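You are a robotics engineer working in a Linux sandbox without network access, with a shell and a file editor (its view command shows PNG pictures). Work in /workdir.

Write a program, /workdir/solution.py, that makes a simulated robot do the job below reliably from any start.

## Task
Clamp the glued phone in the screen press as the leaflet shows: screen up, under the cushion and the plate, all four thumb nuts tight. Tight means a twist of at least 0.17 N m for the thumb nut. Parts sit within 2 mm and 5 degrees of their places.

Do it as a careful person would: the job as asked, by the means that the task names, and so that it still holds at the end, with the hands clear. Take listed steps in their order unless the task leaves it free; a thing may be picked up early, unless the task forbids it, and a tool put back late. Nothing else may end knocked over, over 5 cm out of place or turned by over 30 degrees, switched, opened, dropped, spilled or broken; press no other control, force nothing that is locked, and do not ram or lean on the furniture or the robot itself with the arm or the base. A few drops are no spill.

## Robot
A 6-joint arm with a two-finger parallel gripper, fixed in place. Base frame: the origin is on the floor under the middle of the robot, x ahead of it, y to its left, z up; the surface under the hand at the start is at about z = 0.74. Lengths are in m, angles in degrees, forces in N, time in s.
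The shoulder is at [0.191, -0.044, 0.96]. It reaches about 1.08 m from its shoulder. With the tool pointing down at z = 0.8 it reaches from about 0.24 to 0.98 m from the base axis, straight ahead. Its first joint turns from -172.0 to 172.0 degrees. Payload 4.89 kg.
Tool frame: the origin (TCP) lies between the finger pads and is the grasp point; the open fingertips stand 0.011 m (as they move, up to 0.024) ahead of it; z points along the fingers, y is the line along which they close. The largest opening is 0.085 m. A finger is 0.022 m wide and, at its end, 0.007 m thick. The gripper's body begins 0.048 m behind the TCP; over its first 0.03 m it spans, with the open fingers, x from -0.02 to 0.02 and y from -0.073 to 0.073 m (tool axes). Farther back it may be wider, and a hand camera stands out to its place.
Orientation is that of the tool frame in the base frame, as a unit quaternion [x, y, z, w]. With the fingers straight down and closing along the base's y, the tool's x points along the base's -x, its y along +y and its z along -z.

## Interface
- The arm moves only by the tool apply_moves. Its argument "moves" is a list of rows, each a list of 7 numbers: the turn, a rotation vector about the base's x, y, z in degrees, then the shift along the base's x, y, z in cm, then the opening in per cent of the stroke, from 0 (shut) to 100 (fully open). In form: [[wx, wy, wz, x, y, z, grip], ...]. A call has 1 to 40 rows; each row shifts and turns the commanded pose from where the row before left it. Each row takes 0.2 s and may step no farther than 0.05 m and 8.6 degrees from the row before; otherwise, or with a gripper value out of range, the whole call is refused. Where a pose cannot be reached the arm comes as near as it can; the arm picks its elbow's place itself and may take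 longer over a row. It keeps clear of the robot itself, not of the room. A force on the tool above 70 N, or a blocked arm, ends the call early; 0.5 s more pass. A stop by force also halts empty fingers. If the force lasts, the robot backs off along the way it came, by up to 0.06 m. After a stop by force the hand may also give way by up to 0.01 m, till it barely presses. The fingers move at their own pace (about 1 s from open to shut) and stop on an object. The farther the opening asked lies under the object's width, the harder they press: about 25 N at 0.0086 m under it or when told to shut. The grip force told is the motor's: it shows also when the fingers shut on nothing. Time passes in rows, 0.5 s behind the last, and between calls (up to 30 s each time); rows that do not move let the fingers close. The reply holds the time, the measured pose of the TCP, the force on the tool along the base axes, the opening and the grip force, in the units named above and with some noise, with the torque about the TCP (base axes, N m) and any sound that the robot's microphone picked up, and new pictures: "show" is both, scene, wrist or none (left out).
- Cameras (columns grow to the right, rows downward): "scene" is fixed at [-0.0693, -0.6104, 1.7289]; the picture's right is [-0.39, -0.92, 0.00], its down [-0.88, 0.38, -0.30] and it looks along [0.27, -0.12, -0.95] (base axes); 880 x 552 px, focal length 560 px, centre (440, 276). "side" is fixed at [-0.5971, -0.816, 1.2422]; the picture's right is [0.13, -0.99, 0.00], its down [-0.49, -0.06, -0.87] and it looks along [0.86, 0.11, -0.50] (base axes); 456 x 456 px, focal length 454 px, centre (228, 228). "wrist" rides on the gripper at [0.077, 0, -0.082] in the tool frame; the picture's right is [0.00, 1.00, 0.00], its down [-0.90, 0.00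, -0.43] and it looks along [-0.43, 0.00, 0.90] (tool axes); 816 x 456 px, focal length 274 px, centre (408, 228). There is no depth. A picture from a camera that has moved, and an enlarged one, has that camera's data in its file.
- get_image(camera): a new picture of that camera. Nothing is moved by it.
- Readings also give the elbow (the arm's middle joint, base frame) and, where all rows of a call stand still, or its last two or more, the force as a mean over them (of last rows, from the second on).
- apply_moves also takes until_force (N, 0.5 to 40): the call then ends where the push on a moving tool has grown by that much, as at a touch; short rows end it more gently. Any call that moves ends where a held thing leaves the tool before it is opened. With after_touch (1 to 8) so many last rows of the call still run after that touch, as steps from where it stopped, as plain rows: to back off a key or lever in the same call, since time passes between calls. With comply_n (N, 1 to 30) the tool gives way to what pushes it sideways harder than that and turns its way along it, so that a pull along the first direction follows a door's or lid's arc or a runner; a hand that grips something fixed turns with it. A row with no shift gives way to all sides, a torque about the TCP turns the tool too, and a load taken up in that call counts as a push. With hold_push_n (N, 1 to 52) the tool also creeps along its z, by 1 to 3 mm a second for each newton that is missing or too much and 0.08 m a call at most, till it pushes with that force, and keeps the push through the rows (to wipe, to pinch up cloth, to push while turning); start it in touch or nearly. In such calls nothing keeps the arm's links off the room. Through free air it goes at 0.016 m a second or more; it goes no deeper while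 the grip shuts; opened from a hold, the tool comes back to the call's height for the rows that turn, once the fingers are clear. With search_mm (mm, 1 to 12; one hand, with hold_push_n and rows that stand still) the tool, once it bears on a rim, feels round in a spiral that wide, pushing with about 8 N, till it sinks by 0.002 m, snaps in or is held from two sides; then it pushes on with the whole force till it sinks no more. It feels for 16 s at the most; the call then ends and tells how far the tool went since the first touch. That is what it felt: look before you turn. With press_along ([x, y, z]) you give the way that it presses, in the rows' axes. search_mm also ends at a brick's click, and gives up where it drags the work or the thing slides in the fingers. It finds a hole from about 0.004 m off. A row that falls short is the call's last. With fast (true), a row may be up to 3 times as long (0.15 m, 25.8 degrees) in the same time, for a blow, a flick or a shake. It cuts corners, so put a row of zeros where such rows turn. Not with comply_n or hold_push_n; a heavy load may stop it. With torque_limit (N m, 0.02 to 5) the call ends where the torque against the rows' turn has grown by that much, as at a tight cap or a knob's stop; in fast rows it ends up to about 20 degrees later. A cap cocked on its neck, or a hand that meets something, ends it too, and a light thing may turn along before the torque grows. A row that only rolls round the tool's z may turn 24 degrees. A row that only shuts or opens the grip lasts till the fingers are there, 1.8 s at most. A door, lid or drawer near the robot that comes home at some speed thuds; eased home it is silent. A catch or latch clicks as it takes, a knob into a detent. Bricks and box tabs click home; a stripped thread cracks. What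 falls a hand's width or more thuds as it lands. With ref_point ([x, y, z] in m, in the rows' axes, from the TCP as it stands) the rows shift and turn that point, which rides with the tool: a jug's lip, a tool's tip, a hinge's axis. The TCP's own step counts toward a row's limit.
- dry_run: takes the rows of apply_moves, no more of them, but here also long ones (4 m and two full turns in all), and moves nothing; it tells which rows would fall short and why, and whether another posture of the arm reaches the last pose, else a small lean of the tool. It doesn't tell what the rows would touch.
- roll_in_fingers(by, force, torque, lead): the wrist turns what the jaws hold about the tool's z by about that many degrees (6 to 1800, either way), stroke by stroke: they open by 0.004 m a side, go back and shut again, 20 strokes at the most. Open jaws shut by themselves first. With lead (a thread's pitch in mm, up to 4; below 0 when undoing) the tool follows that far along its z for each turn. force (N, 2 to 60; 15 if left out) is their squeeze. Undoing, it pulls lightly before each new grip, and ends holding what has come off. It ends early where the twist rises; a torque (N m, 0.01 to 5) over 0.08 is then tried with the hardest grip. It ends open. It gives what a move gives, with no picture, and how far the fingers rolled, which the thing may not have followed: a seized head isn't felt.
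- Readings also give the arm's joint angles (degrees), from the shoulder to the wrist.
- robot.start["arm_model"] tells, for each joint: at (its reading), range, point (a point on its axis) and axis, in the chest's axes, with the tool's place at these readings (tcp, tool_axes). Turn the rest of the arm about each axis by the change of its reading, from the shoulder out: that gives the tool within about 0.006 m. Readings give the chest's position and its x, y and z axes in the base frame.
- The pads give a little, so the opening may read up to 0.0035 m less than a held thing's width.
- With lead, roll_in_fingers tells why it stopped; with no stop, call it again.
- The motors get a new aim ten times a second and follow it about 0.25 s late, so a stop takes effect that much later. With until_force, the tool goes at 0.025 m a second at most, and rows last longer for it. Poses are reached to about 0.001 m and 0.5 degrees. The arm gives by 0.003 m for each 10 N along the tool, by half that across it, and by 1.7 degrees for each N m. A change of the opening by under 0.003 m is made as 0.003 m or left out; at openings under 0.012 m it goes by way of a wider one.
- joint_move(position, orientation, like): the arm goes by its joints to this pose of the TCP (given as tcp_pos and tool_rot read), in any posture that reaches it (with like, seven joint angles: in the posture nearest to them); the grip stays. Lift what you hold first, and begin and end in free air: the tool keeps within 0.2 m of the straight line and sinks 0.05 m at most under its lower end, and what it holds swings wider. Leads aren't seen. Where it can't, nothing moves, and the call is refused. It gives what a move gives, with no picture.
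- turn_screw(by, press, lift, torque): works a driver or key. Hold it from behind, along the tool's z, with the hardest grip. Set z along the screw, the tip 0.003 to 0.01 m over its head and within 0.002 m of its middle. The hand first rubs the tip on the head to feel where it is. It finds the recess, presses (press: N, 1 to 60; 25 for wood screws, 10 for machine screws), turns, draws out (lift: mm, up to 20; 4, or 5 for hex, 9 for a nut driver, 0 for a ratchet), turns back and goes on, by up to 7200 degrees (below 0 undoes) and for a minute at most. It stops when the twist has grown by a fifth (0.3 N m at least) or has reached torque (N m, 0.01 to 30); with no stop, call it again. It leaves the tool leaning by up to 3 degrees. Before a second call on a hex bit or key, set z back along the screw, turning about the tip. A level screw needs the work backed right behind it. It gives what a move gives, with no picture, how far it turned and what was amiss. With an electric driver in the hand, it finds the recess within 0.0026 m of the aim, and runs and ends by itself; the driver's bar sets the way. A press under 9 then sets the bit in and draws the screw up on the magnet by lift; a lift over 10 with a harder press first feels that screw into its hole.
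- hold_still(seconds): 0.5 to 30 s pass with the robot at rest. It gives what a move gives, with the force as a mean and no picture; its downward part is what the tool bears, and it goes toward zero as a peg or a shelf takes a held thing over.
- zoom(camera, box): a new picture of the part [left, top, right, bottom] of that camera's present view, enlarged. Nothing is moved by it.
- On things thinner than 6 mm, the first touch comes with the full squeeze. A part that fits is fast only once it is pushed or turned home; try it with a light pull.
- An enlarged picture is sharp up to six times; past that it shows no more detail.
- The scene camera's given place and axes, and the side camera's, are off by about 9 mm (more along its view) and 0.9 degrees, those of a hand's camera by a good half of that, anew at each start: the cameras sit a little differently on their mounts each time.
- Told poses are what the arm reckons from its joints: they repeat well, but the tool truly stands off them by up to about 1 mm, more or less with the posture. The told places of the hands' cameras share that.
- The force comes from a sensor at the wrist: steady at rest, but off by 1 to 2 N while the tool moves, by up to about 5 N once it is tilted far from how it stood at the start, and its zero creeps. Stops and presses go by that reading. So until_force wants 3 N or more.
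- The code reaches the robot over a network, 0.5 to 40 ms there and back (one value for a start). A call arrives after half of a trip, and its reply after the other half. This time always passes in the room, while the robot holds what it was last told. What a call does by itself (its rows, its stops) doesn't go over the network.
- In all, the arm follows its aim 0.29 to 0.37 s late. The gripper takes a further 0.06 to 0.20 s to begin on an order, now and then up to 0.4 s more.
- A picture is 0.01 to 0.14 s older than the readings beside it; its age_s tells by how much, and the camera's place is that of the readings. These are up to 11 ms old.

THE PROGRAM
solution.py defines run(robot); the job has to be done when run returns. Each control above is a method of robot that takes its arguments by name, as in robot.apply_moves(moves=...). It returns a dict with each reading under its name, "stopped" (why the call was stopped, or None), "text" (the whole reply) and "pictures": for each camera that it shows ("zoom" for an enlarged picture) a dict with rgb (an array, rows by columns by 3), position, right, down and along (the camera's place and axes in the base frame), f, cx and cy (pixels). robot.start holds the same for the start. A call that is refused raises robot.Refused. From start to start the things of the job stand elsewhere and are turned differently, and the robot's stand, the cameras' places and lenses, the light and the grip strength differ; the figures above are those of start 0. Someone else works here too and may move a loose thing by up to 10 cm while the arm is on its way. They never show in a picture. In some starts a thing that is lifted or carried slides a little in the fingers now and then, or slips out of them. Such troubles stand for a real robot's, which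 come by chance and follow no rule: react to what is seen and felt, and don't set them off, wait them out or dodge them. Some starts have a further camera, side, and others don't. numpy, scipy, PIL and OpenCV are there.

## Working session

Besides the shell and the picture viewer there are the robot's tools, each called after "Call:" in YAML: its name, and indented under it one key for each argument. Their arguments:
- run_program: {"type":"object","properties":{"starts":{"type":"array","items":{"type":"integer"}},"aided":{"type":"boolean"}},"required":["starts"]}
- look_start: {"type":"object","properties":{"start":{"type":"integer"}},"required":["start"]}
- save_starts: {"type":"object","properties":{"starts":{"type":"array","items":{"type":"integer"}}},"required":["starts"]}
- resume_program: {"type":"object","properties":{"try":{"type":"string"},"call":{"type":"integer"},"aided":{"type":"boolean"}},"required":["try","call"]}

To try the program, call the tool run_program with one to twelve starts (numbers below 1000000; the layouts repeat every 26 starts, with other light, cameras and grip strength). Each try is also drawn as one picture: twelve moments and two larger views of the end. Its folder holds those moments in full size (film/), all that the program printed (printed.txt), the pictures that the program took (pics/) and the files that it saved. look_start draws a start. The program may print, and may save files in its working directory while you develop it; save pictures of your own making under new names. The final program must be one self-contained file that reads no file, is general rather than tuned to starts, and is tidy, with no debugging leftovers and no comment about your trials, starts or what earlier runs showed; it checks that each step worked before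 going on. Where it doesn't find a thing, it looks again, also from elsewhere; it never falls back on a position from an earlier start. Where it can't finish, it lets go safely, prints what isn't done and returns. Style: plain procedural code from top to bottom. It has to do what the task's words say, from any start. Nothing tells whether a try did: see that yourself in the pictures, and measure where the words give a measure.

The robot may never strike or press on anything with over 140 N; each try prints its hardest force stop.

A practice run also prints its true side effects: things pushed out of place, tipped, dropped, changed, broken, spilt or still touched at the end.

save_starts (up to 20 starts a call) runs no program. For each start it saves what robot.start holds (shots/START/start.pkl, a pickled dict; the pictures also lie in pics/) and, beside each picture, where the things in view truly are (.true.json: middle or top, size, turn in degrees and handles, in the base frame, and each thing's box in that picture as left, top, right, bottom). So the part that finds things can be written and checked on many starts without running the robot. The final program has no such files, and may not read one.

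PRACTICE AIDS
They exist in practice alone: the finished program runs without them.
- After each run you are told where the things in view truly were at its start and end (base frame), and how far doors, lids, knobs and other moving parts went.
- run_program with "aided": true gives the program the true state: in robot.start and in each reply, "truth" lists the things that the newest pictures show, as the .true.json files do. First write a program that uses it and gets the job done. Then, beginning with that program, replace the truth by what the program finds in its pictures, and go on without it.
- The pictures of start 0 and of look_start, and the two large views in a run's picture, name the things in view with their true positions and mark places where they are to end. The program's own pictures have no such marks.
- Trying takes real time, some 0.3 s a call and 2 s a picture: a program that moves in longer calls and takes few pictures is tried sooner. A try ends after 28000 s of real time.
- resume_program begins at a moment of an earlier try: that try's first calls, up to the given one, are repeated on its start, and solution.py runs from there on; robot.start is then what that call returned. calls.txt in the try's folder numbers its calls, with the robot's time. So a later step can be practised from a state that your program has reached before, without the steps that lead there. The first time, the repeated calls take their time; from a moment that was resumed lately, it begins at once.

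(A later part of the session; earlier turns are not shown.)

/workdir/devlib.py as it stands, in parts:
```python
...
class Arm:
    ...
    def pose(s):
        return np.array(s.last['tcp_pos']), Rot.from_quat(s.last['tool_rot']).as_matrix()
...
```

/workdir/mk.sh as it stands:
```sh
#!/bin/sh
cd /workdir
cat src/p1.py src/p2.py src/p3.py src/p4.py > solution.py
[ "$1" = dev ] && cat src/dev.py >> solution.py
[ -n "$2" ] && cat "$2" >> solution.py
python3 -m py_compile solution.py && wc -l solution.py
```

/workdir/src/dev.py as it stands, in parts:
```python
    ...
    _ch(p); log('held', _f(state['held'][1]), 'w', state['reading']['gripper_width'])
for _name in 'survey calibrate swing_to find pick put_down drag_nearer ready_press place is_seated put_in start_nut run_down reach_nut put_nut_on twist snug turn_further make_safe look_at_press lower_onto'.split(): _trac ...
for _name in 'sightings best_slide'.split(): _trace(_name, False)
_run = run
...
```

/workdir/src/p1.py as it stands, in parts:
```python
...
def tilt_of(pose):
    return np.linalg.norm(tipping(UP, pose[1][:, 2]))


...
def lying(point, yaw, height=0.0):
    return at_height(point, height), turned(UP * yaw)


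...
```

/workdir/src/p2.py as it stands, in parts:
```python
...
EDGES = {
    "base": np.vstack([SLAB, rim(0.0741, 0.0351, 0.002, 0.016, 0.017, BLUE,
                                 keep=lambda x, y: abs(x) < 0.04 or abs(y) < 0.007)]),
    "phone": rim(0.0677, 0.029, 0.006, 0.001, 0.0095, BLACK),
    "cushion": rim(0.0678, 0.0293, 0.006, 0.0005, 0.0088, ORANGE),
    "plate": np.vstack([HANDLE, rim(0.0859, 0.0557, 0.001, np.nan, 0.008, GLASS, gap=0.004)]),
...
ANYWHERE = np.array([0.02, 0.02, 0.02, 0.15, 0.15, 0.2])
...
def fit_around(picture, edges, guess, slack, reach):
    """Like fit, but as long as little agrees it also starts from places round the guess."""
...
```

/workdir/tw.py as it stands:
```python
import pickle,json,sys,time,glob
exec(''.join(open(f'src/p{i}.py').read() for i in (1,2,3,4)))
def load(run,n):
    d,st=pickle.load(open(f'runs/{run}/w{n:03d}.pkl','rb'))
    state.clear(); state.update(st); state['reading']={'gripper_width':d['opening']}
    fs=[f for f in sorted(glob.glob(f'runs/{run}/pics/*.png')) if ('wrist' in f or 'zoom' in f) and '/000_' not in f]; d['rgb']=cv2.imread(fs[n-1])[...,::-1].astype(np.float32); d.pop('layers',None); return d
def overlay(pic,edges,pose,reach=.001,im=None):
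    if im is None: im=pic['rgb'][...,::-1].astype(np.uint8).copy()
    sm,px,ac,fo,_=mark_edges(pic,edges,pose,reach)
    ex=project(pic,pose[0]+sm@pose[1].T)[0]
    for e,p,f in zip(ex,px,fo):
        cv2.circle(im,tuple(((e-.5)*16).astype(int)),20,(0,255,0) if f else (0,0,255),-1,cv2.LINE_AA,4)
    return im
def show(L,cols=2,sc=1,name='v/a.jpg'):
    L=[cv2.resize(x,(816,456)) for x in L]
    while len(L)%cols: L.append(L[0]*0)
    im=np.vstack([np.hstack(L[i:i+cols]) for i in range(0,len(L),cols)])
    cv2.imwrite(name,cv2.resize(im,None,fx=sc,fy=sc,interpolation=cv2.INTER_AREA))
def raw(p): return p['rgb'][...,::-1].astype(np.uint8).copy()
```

```bash
cd /workdir && sed -i "s/look_at_press lower_onto'/look_at_press lower_onto thread_takes'/; s/for _name in 'sightings best_slide'/for _name in 'sightings best_slide spot'/" src/dev.py && ./mk.sh dev && python3 -m pyflakes solution.py 2>/dev/null | head
```

```text
1484 solution.py
```

Call:
run_program:
  starts: [3,5,7,9,13,14,16,17,19,20,22,23]

```text
start 3: the program ran to its end; ended at 888 s after 474 calls; force stops 0; side effects: none; picture: runs/017_start3/film.png
truly, at the start (base frame, m): press base middle [0.459, -0.523, 0.767], turned -35.0 degrees; glued phone middle [0.468, -0.725, 0.745], turned -168.0 degrees; press cushion middle [0.712, -0.612, 0.744], turned 133.0 degrees; press plate middle [0.56, -0.235, 0.756], turned -175.0 degrees; thumb nut middle [0.765, -0.51, 0.747], turned -58.0 degrees; thumb nut middle [0.786, -0.269, 0.747], turned 159.0 degrees; thumb nut middle [0.701, -0.381, 0.747], turned -100.0 degrees; thumb nut middle [0.553, -0.39, 0.747], turned 112.0 degrees
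truly, at the end (base frame, m): press base middle [0.455, -0.517, 0.767], turned -36.0 degrees; glued phone middle [0.455, -0.517, 0.762], turned 144.0 degrees; press cushion middle [0.455, -0.518, 0.771], turned 144.0 degrees; press plate middle [0.456, -0.518, 0.792], turned 144.0 degrees; thumb nut middle [0.423, -0.439, 0.791], turned 170.0 degrees; thumb nut middle [0.371, -0.51, 0.791], turned 157.0 degrees; thumb nut middle [0.539, -0.524, 0.791], turned 90.0 degrees; thumb nut middle [0.487, -0.595, 0.791], turned -35.0 degrees
The phone is clamped and all four nuts are tight.
sim 888s real 1598s pics 61

start 5: the program ran to its end; ended at 739 s after 375 calls; force stops 0; side effects: none; picture: runs/017_start5/film.png
truly, at the start (base frame, m): press base middle [0.648, -0.489, 0.767], turned -24.0 degrees; glued phone middle [0.56, -0.72, 0.745], turned -77.0 degrees; press cushion middle [0.7, -0.658, 0.744], turned -180.0 degrees; press plate middle [0.561, -0.277, 0.756], turned 15.0 degrees; thumb nut middle [0.661, -0.14, 0.747], turned -95.0 degrees; thumb nut middle [0.606, -0.167, 0.747], turned -165.0 degrees; thumb nut middle [0.463, -0.523, 0.747], turned 87.0 degrees; thumb nut middle [0.827, -0.288, 0.747], turned -63.0 degrees
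truly, at the end (base frame, m): press base middle [0.648, -0.489, 0.767], turned -24.0 degrees; glued phone middle [0.648, -0.489, 0.762], turned 156.0 degrees; press cushion middle [0.648, -0.489, 0.771], turned 156.0 degrees; press plate middle [0.648, -0.488, 0.792], turned -24.0 degrees; thumb nut middle [0.732, -0.477, 0.792], turned 118.0 degrees; thumb nut middle [0.564, -0.5, 0.792], turned -178.0 degrees; thumb nut middle [0.6, -0.419, 0.792], turned -174.0 degrees; thumb nut middle [0.58, -0.667, 0.747], turned -10.0 degrees; leaflet middle [0.937, -0.6, 0.873], turned -86.0 degrees
Mishap: the nut slipped out of the fingers.
Mishap: the nut slipped out of the fingers.
Mishap: the nut doesn't go onto its stud.
Mishap: the nut is no longer where it was seen.
Mishap: the nut is no longer where it was seen.
Mishap: the nut is no longer where it was seen.
Mishap: the nut is no longer where it was seen.
Mishap: the nut is no longer where it was seen.
Giving up: it failed six times.
Not done: nuts put on, nuts tightened.
sim 739s real 1298s pics 78

start 7: the program ran to its end; ended at 436 s after 167 calls; force stops 0; side effects: none; picture: runs/017_start7/film.png
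truly, at the start (base frame, m): press base middle [0.611, -0.456, 0.767], turned -171.0 degrees; glued phone middle [0.429, -0.667, 0.745], turned -2.0 degrees; press cushion middle [0.666, -0.624, 0.744], turned -93.0 degrees; press plate middle [0.593, -0.231, 0.756], turned 31.0 degrees; thumb nut middle [0.846, -0.172, 0.747], turned 178.0 degrees; thumb nut middle [0.763, -0.395, 0.747], turned 168.0 degrees; thumb nut middle [0.731, -0.145, 0.747], turned -63.0 degrees; thumb nut middle [0.44, -0.446, 0.747], turned 57.0 degrees; worn keypad middle [0.594, 0.12, 0.77], turned -90.0 degrees; front shell middle [0.62, 0.12, 0.77], turned -90.0 degrees; cracked screen middle [0.646, 0.12, 0.769], turned -90.0 degrees; scrap tray middle [0.625, 0.32, 0.752], turned -90.0 degrees; new keypad middle [0.578, -0.04, 0.757], turned -90.0 degrees; new screen middle [0.662, -0.04, 0.756], turned -90.0 degrees; small parts mat middle [0.62, -0.04, 0.746], turned -90.0 degrees; leaflet middle [0.934, 0.12, 0.873], turned -90.0 degrees
truly, at the end (base frame, m): press base middle [0.611, -0.456, 0.767], turned -171.0 degrees; glued phone middle [0.429, -0.667, 0.745], turned -2.0 degrees; press cushion middle [0.666, -0.624, 0.744], turned -93.0 degrees; press plate middle [0.593, -0.231, 0.756], turned 31.0 degrees; thumb nut middle [0.846, -0.172, 0.747], turned 178.0 degrees; thumb nut middle [0.763, -0.395, 0.747], turned 168.0 degrees; thumb nut middle [0.731, -0.145, 0.747], turned -63.0 degrees; thumb nut middle [0.44, -0.446, 0.747], turned 57.0 degrees; leaflet middle [0.919, -0.485, 0.873], turned -84.0 degrees; frame glue carton middle [0.975, -0.91, 0.78], turned -96.0 degrees
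Mishap: the base can't be found.
Mishap: the base can't be found.
Mishap: the base can't be found.
Mishap: the base can't be found.
Mishap: the base can't be found.
Mishap: the base can't be found.
Giving up: it failed six times.
Not done: phone, cushion, plate, nuts put on, nuts tightened.
sim 436s real 801s pics 42

start 9: the program ran to its end; ended at 1035 s after 537 calls; force stops 0; side effects: none; picture: runs/017_start9/film.png
truly, at the start (base frame, m): press base middle [0.771, 0.062, 0.767], turned -45.0 degrees; glued phone middle [0.869, -0.202, 0.745], turned 112.0 degrees; press cushion middle [0.908, 0.133, 0.744], turned -172.0 degrees; press plate middle [0.573, 0.268, 0.756], turned -47.0 degrees; thumb nut middle [0.647, 0.442, 0.747], turned 46.0 degrees; thumb nut middle [0.787, 0.284, 0.747], turned 33.0 degrees; thumb nut middle [0.651, -0.03, 0.747], turned 176.0 degrees; thumb nut middle [0.582, -0.026, 0.747], turned 180.0 degrees
truly, at the end (base frame, m): press base middle [0.769, 0.061, 0.767], turned -46.0 degrees; glued phone middle [0.769, 0.061, 0.762], turned 134.0 degrees; press cushion middle [0.769, 0.061, 0.771], turned 134.0 degrees; press plate middle [0.769, 0.061, 0.792], turned -47.0 degrees; thumb nut middle [0.687, 0.082, 0.791], turned 86.0 degrees; thumb nut middle [0.85, 0.04, 0.791], turned 123.0 degrees; thumb nut middle [0.75, 0.143, 0.791], turned -21.0 degrees; thumb nut middle [0.787, -0.021, 0.791], turned -78.0 degrees; leaflet middle [1.018, 0.308, 0.873], turned -48.0 degrees
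Mishap: the phone is no longer where it was seen.
The phone is clamped and all four nuts are tight.
sim 1035s real 1841s pics 71

start 13: the program ran to its end; ended at 958 s after 524 calls; force stops 0; side effects: none; picture: runs/017_start13/film.png
truly, at the start (base frame, m): press base middle [0.589, -0.473, 0.767], turned 148.0 degrees; glued phone middle [0.795, -0.486, 0.745], turned -68.0 degrees; press cushion middle [0.607, -0.665, 0.744], turned 153.0 degrees; press plate middle [0.632, -0.258, 0.756], turned -77.0 degrees; thumb nut middle [0.77, -0.307, 0.747], turned -161.0 degrees; thumb nut middle [0.797, -0.367, 0.747], turned -12.0 degrees; thumb nut middle [0.834, -0.242, 0.747], turned 12.0 degrees; thumb nut middle [0.768, -0.254, 0.747], turned 14.0 degrees
truly, at the end (base frame, m): press base middle [0.59, -0.472, 0.767], turned 148.0 degrees; glued phone middle [0.589, -0.472, 0.762], turned 148.0 degrees; press cushion middle [0.59, -0.472, 0.771], turned 148.0 degrees; press plate middle [0.59, -0.472, 0.792], turned -32.0 degrees; thumb nut middle [0.627, -0.547, 0.791], turned 37.0 degrees; thumb nut middle [0.552, -0.396, 0.791], turned 175.0 degrees; thumb nut middle [0.505, -0.471, 0.791], turned -2.0 degrees; thumb nut middle [0.674, -0.473, 0.791], turned -118.0 degrees; leaflet middle [0.98, -0.476, 0.873], turned -89.0 degrees
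The phone is clamped and all four nuts are tight.
sim 958s real 1749s pics 67

start 14: the program ran to its end; ended at 130 s after 51 calls; force stops 0; side effects: none; picture: runs/017_start14/film.png
truly, at the start (base frame, m): press base middle [0.473, 0.399, 0.767], turned 7.0 degrees; glued phone middle [0.448, 0.176, 0.745], turned -22.0 degrees; press cushion middle [0.606, 0.216, 0.744], turned -57.0 degrees; press plate middle [0.421, 0.63, 0.756], turned 170.0 degrees; thumb nut middle [0.588, 0.645, 0.747], turned 143.0 degrees; thumb nut middle [0.724, 0.316, 0.747], turned 72.0 degrees; thumb nut middle [0.639, 0.512, 0.747], turned -89.0 degrees; thumb nut middle [0.65, 0.365, 0.747], turned 9.0 degrees
truly, at the end (base frame, m): press base middle [0.473, 0.399, 0.767], turned 7.0 degrees; glued phone middle [0.448, 0.176, 0.745], turned -22.0 degrees; press cushion middle [0.606, 0.216, 0.744], turned -57.0 degrees; press plate middle [0.421, 0.63, 0.756], turned 170.0 degrees; thumb nut middle [0.588, 0.645, 0.747], turned 143.0 degrees; thumb nut middle [0.724, 0.316, 0.747], turned 72.0 degrees; thumb nut middle [0.639, 0.512, 0.747], turned -89.0 degrees; thumb nut middle [0.65, 0.365, 0.747], turned 9.0 degrees; new keypad middle [0.578, 0.86, 0.757], turned -90.0 degrees; small parts mat middle [0.62, 0.86, 0.746], turned -90.0 degrees; new screen middle [0.662, 0.86, 0.756], turned -90.0 degrees; worn keypad middle [0.594, 1.02, 0.77], turned -90.0 degrees; front shell middle [0.62, 1.02, 0.77], turned -90.0 degrees; cracked screen middle [0.646, 1.02, 0.769], turned -90.0 degrees
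Mishap: the phone is out of reach.
Mishap: the phone can't be brought within reach.
Mishap: the phone is out of reach.
Mishap: the phone can't be brought within reach.
Mishap: the phone can't be brought within reach.
Mishap: the phone can't be brought within reach.
Giving up: it failed six times.
Not done: phone, cushion, plate, nuts put on, nuts tightened.
sim 130s real 317s pics 16

start 16: the program ran to its end; ended at 827 s after 408 calls; force stops 0; side effects: none; picture: runs/017_start16/film.png
truly, at the start (base frame, m): press base middle [0.405, -0.568, 0.767], turned 85.0 degrees; glued phone middle [0.751, -0.563, 0.745], turned -90.0 degrees; press cushion middle [0.591, -0.767, 0.744], turned 125.0 degrees; press plate middle [0.65, -0.363, 0.756], turned 61.0 degrees; thumb nut middle [0.574, -0.532, 0.747], turned 141.0 degrees; thumb nut middle [0.802, -0.448, 0.747], turned -126.0 degrees; thumb nut middle [0.508, -0.506, 0.747], turned -47.0 degrees; thumb nut middle [0.789, -0.325, 0.747], turned 87.0 degrees; new keypad middle [0.578, -0.04, 0.757], turned -90.0 degrees; new screen middle [0.662, -0.04, 0.756], turned -90.0 degrees; small parts mat middle [0.62, -0.04, 0.746], turned -90.0 degrees; worn keypad middle [0.594, 0.12, 0.77], turned -90.0 degrees; front shell middle [0.62, 0.12, 0.77], turned -90.0 degrees; cracked screen middle [0.646, 0.12, 0.769], turned -90.0 degrees
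truly, at the end (base frame, m): press base middle [0.404, -0.568, 0.767], turned 84.0 degrees; glued phone middle [0.404, -0.568, 0.762], turned -96.0 degrees; press cushion middle [0.404, -0.568, 0.771], turned 85.0 degrees; press plate middle [0.405, -0.569, 0.792], turned 84.0 degrees; thumb nut middle [0.455, -0.501, 0.792], turned -168.0 degrees; thumb nut middle [0.441, -0.644, 0.792], turned -126.0 degrees; thumb nut middle [0.508, -0.506, 0.747], turned -47.0 degrees; thumb nut middle [0.367, -0.492, 0.792], turned 66.0 degrees; leaflet middle [0.943, -0.483, 0.873], turned -90.0 degrees
Mishap: the base can't be found.
Mishap: the base can't be found.
Mishap: the base can't be found.
Mishap: the base can't be found.
Mishap: the fingers met something beside the nut.
Mishap: the fingers met something beside the nut.
Mishap: the fingers met something beside the nut.
Mishap: the fingers met something beside the nut.
Mishap: the fingers met something beside the nut.
Mishap: the fingers met something beside the nut.
Giving up: it failed six times.
Not done: nuts put on, nuts tightened.
sim 827s real 1437s pics 85

start 17: the program ran to its end; ended at 1026 s after 532 calls; force stops 0; side effects: none; picture: runs/017_start17/film.png
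truly, at the start (base frame, m): press base middle [0.595, -0.45, 0.767], turned -90.0 degrees; glued phone middle [0.472, -0.636, 0.745], turned -16.0 degrees; press cushion middle [0.735, -0.641, 0.744], turned 111.0 degrees; press plate middle [0.647, -0.211, 0.756], turned -90.0 degrees; thumb nut middle [0.505, -0.256, 0.747], turned -70.0 degrees; thumb nut middle [0.474, -0.363, 0.747], turned 162.0 degrees; thumb nut middle [0.773, -0.354, 0.747], turned 92.0 degrees; thumb nut middle [0.696, -0.358, 0.747], turned -13.0 degrees
truly, at the end (base frame, m): press base middle [0.589, -0.447, 0.767], turned -90.0 degrees; glued phone middle [0.589, -0.447, 0.762], turned -89.0 degrees; press cushion middle [0.589, -0.448, 0.771], turned 90.0 degrees; press plate middle [0.588, -0.448, 0.792], turned -89.0 degrees; thumb nut middle [0.632, -0.375, 0.791], turned 60.0 degrees; thumb nut middle [0.545, -0.52, 0.791], turned -109.0 degrees; thumb nut middle [0.633, -0.519, 0.791], turned -170.0 degrees; thumb nut middle [0.544, -0.376, 0.791], turned 37.0 degrees; leaflet middle [0.927, -0.46, 0.873], turned -85.0 degrees
Mishap: the plate is no longer where it was seen.
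The phone is clamped and all four nuts are tight.
sim 1026s real 1832s pics 71

start 19: the program ran to its end; ended at 1013 s after 532 calls; force stops 0; side effects: none; picture: runs/017_start19/film.png
truly, at the start (base frame, m): press base middle [0.639, 0.496, 0.767], turned -77.0 degrees; glued phone middle [0.427, 0.265, 0.745], turned -55.0 degrees; press cushion middle [0.724, 0.255, 0.744], turned 60.0 degrees; press plate middle [0.429, 0.706, 0.756], turned -169.0 degrees; thumb nut middle [0.767, 0.478, 0.747], turned -58.0 degrees; thumb nut middle [0.614, 0.785, 0.747], turned 68.0 degrees; thumb nut middle [0.6, 0.647, 0.747], turned -172.0 degrees; thumb nut middle [0.595, 0.341, 0.747], turned -56.0 degrees
truly, at the end (base frame, m): press base middle [0.636, 0.495, 0.767], turned -76.0 degrees; glued phone middle [0.637, 0.495, 0.762], turned -76.0 degrees; press cushion middle [0.636, 0.495, 0.771], turned 104.0 degrees; press plate middle [0.636, 0.496, 0.792], turned 104.0 degrees; thumb nut middle [0.696, 0.436, 0.791], turned 96.0 degrees; thumb nut middle [0.662, 0.576, 0.791], turned -83.0 degrees; thumb nut middle [0.61, 0.415, 0.791], turned -18.0 degrees; thumb nut middle [0.576, 0.555, 0.791], turned -100.0 degrees; leaflet middle [0.916, 0.589, 0.873], turned -84.0 degrees
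The phone is clamped and all four nuts are tight.
sim 1013s real 2006s pics 68

start 20: the program ran to its end; ended at 438 s after 166 calls; force stops 0; side effects: none; picture: runs/017_start20/film.png
truly, at the start (base frame, m): press base middle [0.587, -0.527, 0.767], turned 179.0 degrees; glued phone middle [0.531, -0.728, 0.745], turned 153.0 degrees; press cushion middle [0.752, -0.687, 0.744], turned 46.0 degrees; press plate middle [0.469, -0.179, 0.756], turned -19.0 degrees; thumb nut middle [0.586, -0.302, 0.747], turned -118.0 degrees; thumb nut middle [0.759, -0.195, 0.747], turned 101.0 degrees; thumb nut middle [0.433, -0.351, 0.747], turned -40.0 degrees; thumb nut middle [0.738, -0.531, 0.747], turned 121.0 degrees
truly, at the end (base frame, m): press base middle [0.587, -0.527, 0.767], turned 179.0 degrees; glued phone middle [0.531, -0.728, 0.745], turned 153.0 degrees; press cushion middle [0.752, -0.687, 0.744], turned 46.0 degrees; press plate middle [0.469, -0.179, 0.756], turned -19.0 degrees; thumb nut middle [0.586, -0.302, 0.747], turned -118.0 degrees; thumb nut middle [0.759, -0.195, 0.747], turned 101.0 degrees; thumb nut middle [0.433, -0.351, 0.747], turned -40.0 degrees; thumb nut middle [0.738, -0.531, 0.747], turned 121.0 degrees; leaflet middle [0.907, -0.383, 0.873], turned -90.0 degrees; frame glue carton middle [0.975, -0.86, 0.78], turned -96.0 degrees
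Mishap: the base can't be found.
Mishap: the base can't be found.
Mishap: the base can't be found.
Mishap: the base can't be found.
Mishap: the base can't be found.
Mishap: the base can't be found.
Giving up: it failed six times.
Not done: phone, cushion, plate, nuts put on, nuts tightened.
sim 438s real 784s pics 42

start 22: the program ran to its end; ended at 998 s after 535 calls; force stops 0; side effects: none; picture: runs/017_start22/film.png
truly, at the start (base frame, m): press base middle [0.624, -0.424, 0.767], turned 174.0 degrees; glued phone middle [0.605, -0.569, 0.745], turned 176.0 degrees; press cushion middle [0.709, -0.712, 0.744], turned 126.0 degrees; press plate middle [0.443, -0.217, 0.756], turned -5.0 degrees; thumb nut middle [0.783, -0.146, 0.747], turned -86.0 degrees; thumb nut middle [0.757, -0.529, 0.747], turned -136.0 degrees; thumb nut middle [0.692, -0.166, 0.747], turned 61.0 degrees; thumb nut middle [0.477, -0.332, 0.747], turned -105.0 degrees
truly, at the end (base frame, m): press base middle [0.624, -0.423, 0.767], turned 174.0 degrees; glued phone middle [0.624, -0.423, 0.762], turned 173.0 degrees; press cushion middle [0.624, -0.424, 0.771], turned 174.0 degrees; press plate middle [0.624, -0.423, 0.792], turned -6.0 degrees; thumb nut middle [0.7, -0.387, 0.791], turned 85.0 degrees; thumb nut middle [0.557, -0.372, 0.791], turned 83.0 degrees; thumb nut middle [0.547, -0.459, 0.791], turned 76.0 degrees; thumb nut middle [0.69, -0.475, 0.791], turned 108.0 degrees; leaflet middle [0.948, -0.489, 0.873], turned -88.0 degrees
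The phone is clamped and all four nuts are tight.
sim 998s real 1828s pics 70

start 23: the program ran to its end; ended at 1059 s after 545 calls; force stops 0; side effects: none; picture: runs/017_start23/film.png
truly, at the start (base frame, m): press base middle [0.58, -0.42, 0.767], turned 41.0 degrees; glued phone middle [0.509, -0.646, 0.745], turned -96.0 degrees; press cushion middle [0.744, -0.714, 0.744], turned 142.0 degrees; press plate middle [0.468, -0.165, 0.756], turned -126.0 degrees; thumb nut middle [0.73, -0.24, 0.747], turned 42.0 degrees; thumb nut middle [0.684, -0.597, 0.747], turned 17.0 degrees; thumb nut middle [0.71, -0.179, 0.747], turned 179.0 degrees; thumb nut middle [0.79, -0.137, 0.747], turned 150.0 degrees
truly, at the end (base frame, m): press base middle [0.579, -0.419, 0.767], turned 41.0 degrees; glued phone middle [0.579, -0.419, 0.762], turned -138.0 degrees; press cushion middle [0.579, -0.42, 0.771], turned -139.0 degrees; press plate middle [0.58, -0.419, 0.792], turned -139.0 degrees; thumb nut middle [0.554, -0.5, 0.791], turned -159.0 degrees; thumb nut middle [0.604, -0.339, 0.791], turned 176.0 degrees; thumb nut middle [0.496, -0.434, 0.791], turned -39.0 degrees; thumb nut middle [0.662, -0.405, 0.791], turned -117.0 degrees; leaflet middle [0.908, -0.394, 0.873], turned -84.0 degrees
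Mishap: the phone slipped out of the fingers.
Mishap: the cushion slipped out of the fingers.
Mishap: the plate slipped out of the fingers.
Mishap: the plate slipped out of the fingers.
The phone is clamped and all four nuts are tight.
sim 1059s real 1837s pics 78
```

```bash
cd /workdir; for s in 7 20 16; do echo "== $s"; grep -v "^ *[0-9.]* *fit" runs/017_start$s/log.txt | sed -n 1,24p | cut -c1-230; done
```

```text
== 7
    0.0  survey
    0.0    sightings pic base [0.6659, -0.4639, 0.74] 0.5 -> [[0.9983 (0.5949,-0.4479,0.7400 y10.0 t0.0)]]
    0.0    sightings pic phone [0.6659, -0.4639, 0.74] 0.5 -> [[0.8754 (0.4099,-0.6599,0.7400 y175.0 t0.0)]]
    0.0    sightings pic cushion [0.6659, -0.4639, 0.74] 0.5 -> [[0.9118 (0.6469,-0.6179,0.7400 y85.0 t0.0)]]
    0.0    sightings pic plate [0.6659, -0.4639, 0.74] 0.5 -> [[0.9856 (0.5779,-0.2249,0.7400 y30.0 t0.0)] [0.5265 (0.5299,-0.4139,0.7400 y10.0 t0.0)] [0.48 (0.3589,-0.6539,0.7400 y105.0 t0.0)] [0.4767 (0.6409,-0.4889,0.7400 y0.0 
    0.0    sightings pic nut [0.6659, -0.4639, 0.74] 0.5 -> [[0.9786 (0.7474,-0.3914,0.7400 y0.0 t0.0)] [0.9688 (0.8314,-0.1694,0.7400 y0.0 t0.0)] [0.9561 (0.7174,-0.1394,0.7400 y0.0 t0.0)] [0.9551 (0.4204,-0.4394,0.7400 y0.0 t0.0
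    0.0    swing_to -55.43
   18.2  calibrate
   18.2    find base
   21.0      go (0.5949,-0.4479,0.8450 y-170.0 t0.0) miss [-0.3  0.4 -0.1] 0.27 2.8s j7 -61 cl 0.212
   21.0        sightings pic1 base [0.5949, -0.4479, 0.74] 0.14 0 -> [[0.7253 (0.6129,-0.4559,0.7400 y10.0 t0.0)]]
   21.0      spot pic1 base (0.5949,-0.4479,0.7400 y10.0 t0.0) -> None
   21.0      sightings pic base [0.6659, -0.4639, 0.74] 0.5 -> []
   21.0      swing_to -10.43
   29.8        go (0.5946,-0.4475,0.9400 y-169.9 t0.0) miss [0.  0.2 0.4] 0.2 8.8s j7 -61 cl 0.188
   35.4      sightings pic base [0.6659, -0.4639, 0.74] 0.5 -> [[0.9982 (0.5949,-0.4479,0.7400 y10.0 t0.0)]]
   44.0      go (0.5949,-0.4479,0.8450 y10.0 t0.0) miss [ 0.4 -0.4 -0.8] 0.27 8.6s j7 119 cl 0.184
   44.0        sightings pic2 base [0.5949, -0.4479, 0.74] 0.14 0 -> [[0.7233 (0.6089,-0.4579,0.7400 y10.0 t0.0)]]
   44.0      spot pic2 base (0.5949,-0.4479,0.7400 y10.0 t0.0) -> None
   44.0      swing_to -100.4
   49.4        go (0.5953,-0.4483,0.9400 y10.2 t0.0) miss [ 0.   0.4 -0.4] 0.37 5.4s j7 119 cl 0.188
   55.0      sightings pic base [0.6659, -0.4639, 0.74] 0.5 -> [[0.9982 (0.5949,-0.4479,0.7400 y10.0 t0.0)]]
   62.5      go (0.8176,-0.4508,0.9400 y140.5 t0.0) miss [0.1 0.  0. ] 0.25 7.5s j7 -0 cl 0.054
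   62.5      sightings pic3 base [0.8177, -0.4508, 0.94] 0.29 -> []
== 20
    0.0  survey
    0.0    sightings pic base [0.5967, -0.4916, 0.74] 0.5 -> [[0.9945 (0.5647,-0.5086,0.7400 y0.0 t0.0)]]
    0.0    sightings pic phone [0.5967, -0.4916, 0.74] 0.5 -> [[0.938 (0.5087,-0.7056,0.7400 y155.0 t0.0)]]
    0.0    sightings pic cushion [0.5967, -0.4916, 0.74] 0.5 -> [[0.8561 (0.7277,-0.6666,0.7400 y45.0 t0.0)]]
    0.0    sightings pic plate [0.5967, -0.4916, 0.74] 0.5 -> [[0.9568 (0.4517,-0.1626,0.7400 y160.0 t0.0)] [0.5371 (0.6227,-0.4626,0.7400 y0.0 t0.0)] [0.4998 (0.4847,-0.5286,0.7400 y90.0 t0.0)] [0.4979 (0.5537,-0.7206,0.7400 y65.
    0.0    sightings pic nut [0.5967, -0.4916, 0.74] 0.5 -> [[0.9383 (0.7412,-0.1821,0.7400 y0.0 t0.0)] [0.8998 (0.5672,-0.2871,0.7400 y0.0 t0.0)] [0.8919 (0.4172,-0.3321,0.7400 y0.0 t0.0)] [0.8789 (0.7172,-0.5121,0.7400 y0.0 t0.0
    0.0    swing_to -60.49
   17.6  calibrate
   17.6    find base
   20.5      go (0.5647,-0.5086,0.8450 y180.0 t0.0) miss [-0.2  0.4  0. ] 0.47 2.9s j7 -56 cl 0.204
   20.5        sightings pic1 base [0.5647, -0.5086, 0.74] 0.14 0 -> [[0.7272 (0.5827,-0.5286,0.7400 y0.0 t0.0)]]
   20.5      spot pic1 base (0.5647,-0.5086,0.7400 y0.0 t0.0) -> None
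   20.5      sightings pic base [0.5967, -0.4916, 0.74] 0.5 -> []
   20.5      swing_to -15.49
   29.5        go (0.5645,-0.5082,0.9400 y-180.0 t0.0) miss [-0.2 -0.5  0.4] 0.17 9.0s j7 -56 cl 0.182
   35.2      sightings pic base [0.5967, -0.4916, 0.74] 0.5 -> [[0.9953 (0.5647,-0.5086,0.7400 y0.0 t0.0)]]
   44.0      go (0.5647,-0.5086,0.8450 y0.0 t0.0) miss [-0.4 -1.3 -0.1] 0.36 8.8s j7 124 cl 0.202
   44.0        sightings pic2 base [0.5647, -0.5086, 0.74] 0.14 0 -> [[0.7071 (0.5847,-0.5286,0.7400 y0.0 t0.0)]]
   44.0      spot pic2 base (0.5647,-0.5086,0.7400 y0.0 t0.0) -> None
   44.0      swing_to -105.5
   49.1        go (0.5643,-0.5099,0.9400 y0.0 t0.0) miss [-0.2  0.2 -0.4] 0.12 5.1s j7 124 cl 0.182
   56.5      sightings pic base [0.5967, -0.4916, 0.74] 0.5 -> [[0.9951 (0.5647,-0.5086,0.7400 y0.0 t0.0)]]
   63.9      go (0.7967,-0.4916,0.9400 y137.6 t0.0) miss [ 0.7 -0.   0.8] 0.12 7.4s j7 0 cl 0.065
   63.9      sightings pic3 base [0.7974, -0.4916, 0.9408] 0.29 -> [[0.4545 (0.5994,-0.5216,0.7400 y0.0 t0.0)]]
== 16
    0.0  survey
    0.0    sightings pic base [0.4902, -0.5752, 0.74] 0.5 -> [[1 (0.3982,-0.5772,0.7400 y85.0 t0.0)]]
    0.0    sightings pic phone [0.4902, -0.5752, 0.74] 0.5 -> [[0.9537 (0.7442,-0.5702,0.7400 y90.0 t0.0)]]
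    0.0    sightings pic cushion [0.4902, -0.5752, 0.74] 0.5 -> [[0.9016 (0.5882,-0.7772,0.7400 y125.0 t0.0)]]
    0.0    sightings pic plate [0.4902, -0.5752, 0.74] 0.5 -> [[0.9973 (0.6452,-0.3692,0.7400 y60.0 t0.0)] [0.5232 (0.9992,-0.0542,0.7400 y100.0 t0.0)] [0.5219 (0.3542,-0.5372,0.7400 y90.0 t0.0)] [0.5118 (0.4382,-0.6392,0.7400 y85
    0.0    sightings pic nut [0.4902, -0.5752, 0.74] 0.5 -> [[0.9826 (0.7817,-0.3317,0.7400 y0.0 t0.0)] [0.9728 (0.7967,-0.4547,0.7400 y0.0 t0.0)] [0.9461 (0.5687,-0.5417,0.7400 y0.0 t0.0)] [0.9046 (0.5027,-0.5147,0.7400 y0.0 t0.0
    0.0    swing_to -71.2
   17.6  calibrate
   17.6    find base
   21.2      go (0.3982,-0.5772,0.8450 y85.0 t0.0) miss [-1.3 -0.5  0. ] 0.48 3.6s j7 24 cl 0.132
   21.2        sightings pic1 base [0.3982, -0.5772, 0.74] 0.14 0 -> [[0.7701 (0.4082,-0.5672,0.7400 y90.0 t0.0)]]
   21.2      spot pic1 base (0.3982,-0.5772,0.7400 y85.0 t0.0) -> None
   21.2      sightings pic base [0.4902, -0.5752, 0.74] 0.5 -> []
   21.2      swing_to -26.2
   30.3        go (0.3969,-0.5777,0.9400 y85.2 t0.0) miss [ 0.1 -0.1  0.1] 0.29 9.1s j7 24 cl 0.113
   36.1      sightings pic base [0.4902, -0.5752, 0.74] 0.5 -> [[1 (0.3982,-0.5772,0.7400 y85.0 t0.0)]]
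   43.6      go (0.3982,-0.5772,0.8450 y-95.0 t0.0) miss [-0.6 -0.8  0.2] 0.13 7.5s j7 -156 cl 0.132
   43.6        sightings pic2 base [0.3982, -0.5772, 0.74] 0.14 0 -> [[0.7496 (0.3982,-0.5712,0.7400 y90.0 t0.0)]]
   43.6      spot pic2 base (0.3982,-0.5772,0.7400 y85.0 t0.0) -> None
   43.6      swing_to -116.2
   48.6        go (0.3976,-0.5780,0.9400 y-95.0 t0.0) miss [0.2 0.4 0.1] 0.12 5.0s j7 -156 cl 0.113
   55.8      sightings pic base [0.4902, -0.5752, 0.74] 0.5 -> [[1 (0.3982,-0.5772,0.7400 y85.0 t0.0)]]
   62.5      go (0.6902,-0.5752,0.9400 y128.6 t0.0) miss [-0.8  1.6 -0.6] 0.39 6.7s j7 0 cl 0.197
   62.5      sightings pic3 base [0.6894, -0.5736, 0.9394] 0.29 -> []
```

```bash
cd /workdir && grep -v "^ *[0-9.]* *fit" runs/017_start14/log.txt | sed -n 1,60p | cut -c1-260
```

```text
    0.0  survey
    0.0    sightings pic base [0.5896, 0.4358, 0.74] 0.5 -> [[0.698 (0.4736,0.4158,0.7400 y0.0 t0.0)]]
    0.0    sightings pic phone [0.5896, 0.4358, 0.74] 0.5 -> []
    0.0    sightings pic cushion [0.5896, 0.4358, 0.74] 0.5 -> [[0.8792 (0.6006,0.2278,0.7400 y125.0 t0.0)]]
    0.0    sightings pic plate [0.5896, 0.4358, 0.74] 0.5 -> [[0.9526 (0.4266,0.6418,0.7400 y170.0 t0.0)] [0.5218 (0.4776,0.4588,0.7400 y5.0 t0.0)] [0.5085 (0.5706,0.9988,0.7400 y165.0 t0.0)] [0.4853 (0.6696,0.8638,0.7400 y30.0 t0.0)]]
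    0.0    sightings pic nut [0.5896, 0.4358, 0.74] 0.5 -> [[0.9451 (0.6471,0.3733,0.7400 y0.0 t0.0)] [0.9395 (0.6411,0.5203,0.7400 y0.0 t0.0)] [0.9268 (0.7191,0.3253,0.7400 y0.0 t0.0)] [0.9234 (0.5931,0.6553,0.7400 y0.0 t0.0)] [0.5088 (0.9261,0.0553,0.7400 y0
    0.0    swing_to 21.45
   16.1  calibrate
   16.1    find base
   18.7      go (0.4736,0.4158,0.8450 y180.0 t0.0) miss [-0.7  0.4  0.5] 0.49 2.6s j7 32 cl 0.306
   18.7        sightings pic1 base [0.4736, 0.4158, 0.74] 0.14 0 -> [[0.8371 (0.4736,0.3978,0.7400 y5.0 t0.0)]]
   18.7      spot pic1 base (0.4736,0.4158,0.7400 y0.0 t0.0) -> (0.4773,0.3954,0.7400 y7.4 t0.0)
   18.7    <- (0.4773,0.3954,0.7400 y7.4 t0.0)
   23.4    go (0.4773,0.3954,0.8800 y-150.0 t0.0) miss [-0.2 -0.1  0.2] 0.24 4.7s j7 0 cl 0.275
   27.8    go (0.5273,0.3754,0.8400 y85.9 t0.0) miss [-0.5  0.5 -0.1] 0.34 4.4s j7 120 cl 0.258
   33.7    go (0.5306,0.3877,0.8400 y-123.2 t0.0) miss [ 0.5 -0.3 -0.4] 0.31 4.9s j7 -30 cl 0.261
   38.1    go (0.4773,0.3954,0.8400 y-30.0 t0.0) miss [-0.6  0.8  0. ] 0.47 3.4s j7 -120 cl 0.300
   38.1    mount [ 3.19 -3.91 -4.9  -6.96 -1.04 -1.69] bench 0.74 (0.4724,0.3987,0.7400 y7.2 t0.0)
   40.3    go (0.4724,0.3987,0.8450 y-29.3 t0.0) miss [ 0.2 -0.1  0.1] 0.15 2.2s j7 -120 cl 0.296
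   41.5    go (0.4724,0.3987,0.8209 y-29.3 t0.0) miss [-0.  -0.2 -0.4] 0.15 1.2s j7 -120 cl 0.302
   44.4    send 11 {'until_force': 4.0} (0.4722,0.3983,0.7886 y-29.0 t0.1) F [-0.1, -0.5, 0.2] w 0.0 
   47.0    send 16 {'until_force': 4.0} (0.4723,0.3983,0.7809 y-29.0 t0.0) F [-0.5, 0.2, 0.3] w 0.0 stopped in row 10: the force on the tool changed by as much as was ask
   48.0    mount [ 3.19 -3.87 -4.98 -6.96 -1.03 -1.69] bench 0.74009 (0.4724,0.3987,0.7401 y7.2 t0.0)
   48.0  put_in phone
   48.0    ready_press
   48.0    find phone
   48.0      sightings pic phone [0.5896, 0.4358, 0.74] 0.5 -> [[0.4345 (0.6126,0.9928,0.7401 y175.0 t0.0)]]
   55.8      go (0.5314,0.7458,0.9318 y-5.0 t0.0) miss [-0.1 -0.2 -0.7] 0.42 2.9s j7 -126 cl 0.328
   55.8        sightings pic6 phone [0.6126, 0.9928, 0.7401] 0.14 0 -> [[0.511 (0.5986,0.9888,0.7401 y0.0 t0.0)]]
   55.8        sightings pic6 phone [0.6126, 0.9928, 0.7401] 0.14 0.017 -> [[0.4811 (0.6026,0.9728,0.7571 y175.0 t0.0)]]
   55.8        sightings pic6 phone [0.6126, 0.9928, 0.7401] 0.14 0.03 -> [[0.4477 (0.6066,0.9588,0.7701 y175.0 t0.0)]]
   55.8        sightings pic6 phone [0.6126, 0.9928, 0.7401] 0.14 0.044 -> [[0.4781 (0.6166,0.9648,0.7841 y0.0 t0.0)]]
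   55.8      spot pic6 phone (0.6126,0.9928,0.7401 y175.0 t0.0) -> (0.6176,0.9497,0.8003 y2.4 t8.9)
   55.8    <- (0.6176,0.9497,0.8003 y2.4 t8.9)
   55.8    drag_nearer phone (0.6176,0.9497,0.8003 y2.4 t8.9)
   55.8      best_slide phone (0.6176,0.9497,0.8003 y2.4 t8.9) <lambda> -> [-0.2103, -0.1772, 0.0]
   55.8      !! drag_nearer Mishap('the phone is out of reach')
   55.8    !! put_in Mishap('the phone is out of reach')
   55.8  make_safe
   63.0  look_at_press
   65.9    go (0.4724,0.3987,0.8451 y7.2 t0.0) miss [-0.2  0.8  0. ] 0.32 2.9s j7 -157 cl 0.296
   65.9  <- pic7
   65.9  put_in phone
   65.9    ready_press
   65.9    find phone
   68.7      go (0.5428,0.7428,0.9184 y-27.6 t0.0) miss [-0.5 -0.4 -0.2] 0.36 2.8s j7 -104 cl 0.326
   68.7        sightings pic8 phone [0.6176, 0.9497, 0.8003] 0.14 0 -> [[0.5711 (0.6376,0.9957,0.7401 y5.0 t0.0)]]
   68.7        sightings pic8 phone [0.6176, 0.9497, 0.8003] 0.14 0.017 -> [[0.5268 (0.6316,0.9737,0.7571 y5.0 t0.0)]]
   68.7        sightings pic8 phone [0.6176, 0.9497, 0.8003] 0.14 0.03 -> [[0.4992 (0.6256,0.9577,0.7701 y5.0 t0.0)]]
   68.7        sightings pic8 phone [0.6176, 0.9497, 0.8003] 0.14 0.044 -> [[0.537 (0.6176,0.9577,0.7841 y0.0 t0.0)]]
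   68.7      spot pic8 phone (0.6176,0.9497,0.8003 y2.4 t8.9) -> (0.6295,0.9834,0.7565 y-3.3 t12.6)
   68.7    <- (0.6295,0.9834,0.7565 y-3.3 t12.6)
   68.7    drag_nearer phone (0.6295,0.9834,0.7565 y-3.3 t12.6)
   68.7        !! best_slide Mishap("the phone can't be brought within reach")
   68.7      !! drag_nearer Mishap("the phone can't be brought within reach")
   68.7    !! put_in Mishap("the phone can't be brought within reach")
   68.7  make_safe
   76.1  look_at_press
   78.7    go (0.4727,0.3989,0.8451 y7.2 t0.0) miss [-0.   0.6  1. ] 0.46 2.6s j7 -156 cl 0.296
   78.7  <- pic9
```

```bash
cd /workdir && for s in 7 20 16; do grep "fit w1 " runs/017_start$s/log.txt | cut -c1-140 | sed -n '1p;10,12p;20,22p'; done; cat > t22.py <<'E'
exec(open('tw.py').read())
ims=[]
for run,g in (('017_start7',(0.611,-0.456,9)),('017_start20',(0.587,-0.527,-1)),('017_start16',(0.405,-0.568,85))):
    p=load(run,1); pose,sh=fit_around(p,EDGES['base'],lying(g,g[2]),ANYWHERE,.006); print(sh,pose[0],tilt_of(pose)); ims.append(overlay(p,EDGES['base'],pose))
p=load('017_start14',6); ims.append(raw(p))
show(ims)
E
python3 t22.py
```

```text
   21.0        fit w1 e250 s1e-05 share 0.36 d [ 3.2 -2.6 -0. ] [-0.   0.  -0.2] (0.6165,-0.4579,0.7400 y9.8 t0.0)
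   21.0        fit w1 e250 s0.02 share 0.82 d [  3.7   0.3 -11.3] [-0.1 -0.3 -0.1] (0.6164,-0.4550,0.7287 y9.9 t0.3)
   21.0        fit w1 e250 s0.02 share 0.82 d [  0.5   2.9 -11.3] [-0.1 -0.3  0.1] (0.6164,-0.4550,0.7287 y9.9 t0.3)
   21.0        fit w1 e250 s1e-05 share 0.23 d [ 9.  -6.5  0. ] [ 0.   0.  -0.1] (0.6049,-0.4527,0.7400 y9.9 t0.0)
   21.0        fit w1 e250 s1e-05 share 0.18 d [ 0.7 -0.3 -0. ] [0.  0.  3.2] (0.6067,-0.4558,0.7400 y13.2 t0.0)
   21.0        fit w1 e250 s0.02 share 0.00 d [0. 0. 0.] [0. 0. 0.] (0.5949,-0.4479,0.7400 y10.0 t0.0)
   21.0        fit w1 e250 s0.02 share 0.82 d [ 11.   -4.2 -11.3] [-0.1 -0.3 -0. ] (0.6164,-0.4550,0.7287 y9.9 t0.3)
   20.5        fit w1 e250 s1e-05 share 0.35 d [ 3.9 -1.6  0. ] [-0.   0.  -0.9] (0.5866,-0.5302,0.7400 y-0.9 t0.0)
   20.5        fit w1 e250 s0.02 share 0.76 d [  4.7   1.5 -15.1] [-1.1  0.6 -0.8] (0.5874,-0.5271,0.7249 y-0.8 t1.3)
   20.5        fit w1 e250 s0.02 share 0.76 d [  0.7   3.1 -15.1] [-1.1  0.6  0.1] (0.5874,-0.5271,0.7249 y-0.8 t1.3)
   20.5        fit w1 e250 s1e-05 share 0.05 d [ 7.2 -2.3  0. ] [0.  0.  3.9] (0.5720,-0.5109,0.7400 y3.9 t0.0)
   20.5        fit w1 e250 s1e-05 share 0.20 d [ 0.2 -2.6  0. ] [-0.  -0.  -0.3] (0.5745,-0.5208,0.7400 y-0.3 t0.0)
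   20.5        fit w1 e250 s0.02 share 0.08 d [-96.5  15.7  75.6] [  2.4 -13.8  11.5] (0.4682,-0.4929,0.8156 y11.5 t14.0)
   20.5        fit w1 e250 s0.02 share 0.76 d [ 12.9  -6.2 -15.1] [-1.1  0.6 -0.4] (0.5874,-0.5271,0.7249 y-0.8 t1.3)
   21.2        fit w1 e250 s1e-05 share 0.17 d [ 4.2 -1.1 -0. ] [ 0.   0.  -1.8] (0.4093,-0.5630,0.7400 y88.2 t0.0)
   21.2        fit w1 e250 s0.02 share 0.89 d [-4.8 -1.  -9.5] [-0.  -0.4 -5. ] (0.4092,-0.5719,0.7305 y85.0 t0.4)
   21.2        fit w1 e250 s0.02 share 0.89 d [ 1.1 -3.6 -9.5] [-0.  -0.4  0.1] (0.4092,-0.5719,0.7305 y85.0 t0.4)
   21.2        fit w1 e250 s1e-05 share 0.36 d [ 5.1 -6.9 -0. ] [ 0. -0. -0.] (0.4055,-0.5727,0.7400 y85.0 t0.0)
   21.2        fit w1 e250 s1e-05 share 0.31 d [-4.5 -2.4 -0. ] [-0.   0.  -0.7] (0.4105,-0.5732,0.7400 y84.3 t0.0)
   21.2        fit w1 e250 s0.02 share 0.89 d [  6.2 -10.5  -9.5] [-0.  -0.4  0. ] (0.4092,-0.5719,0.7305 y85.0 t0.4)
   21.2        fit w1 e250 s0.02 share 0.89 d [ 1.1 -3.6 -9.5] [-0.  -0.4  0.1] (0.4092,-0.5719,0.7305 y85.0 t0.4)
0.8269362305593853 [ 0.61643904 -0.45495812  0.72866346] 0.3298462287154732
0.7657656683500047 [ 0.58739666 -0.52704191  0.72485722] 1.2773543927212545
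0.885338087631931 [ 0.40916403 -0.57194109  0.73046481] 0.3611507985874459
```

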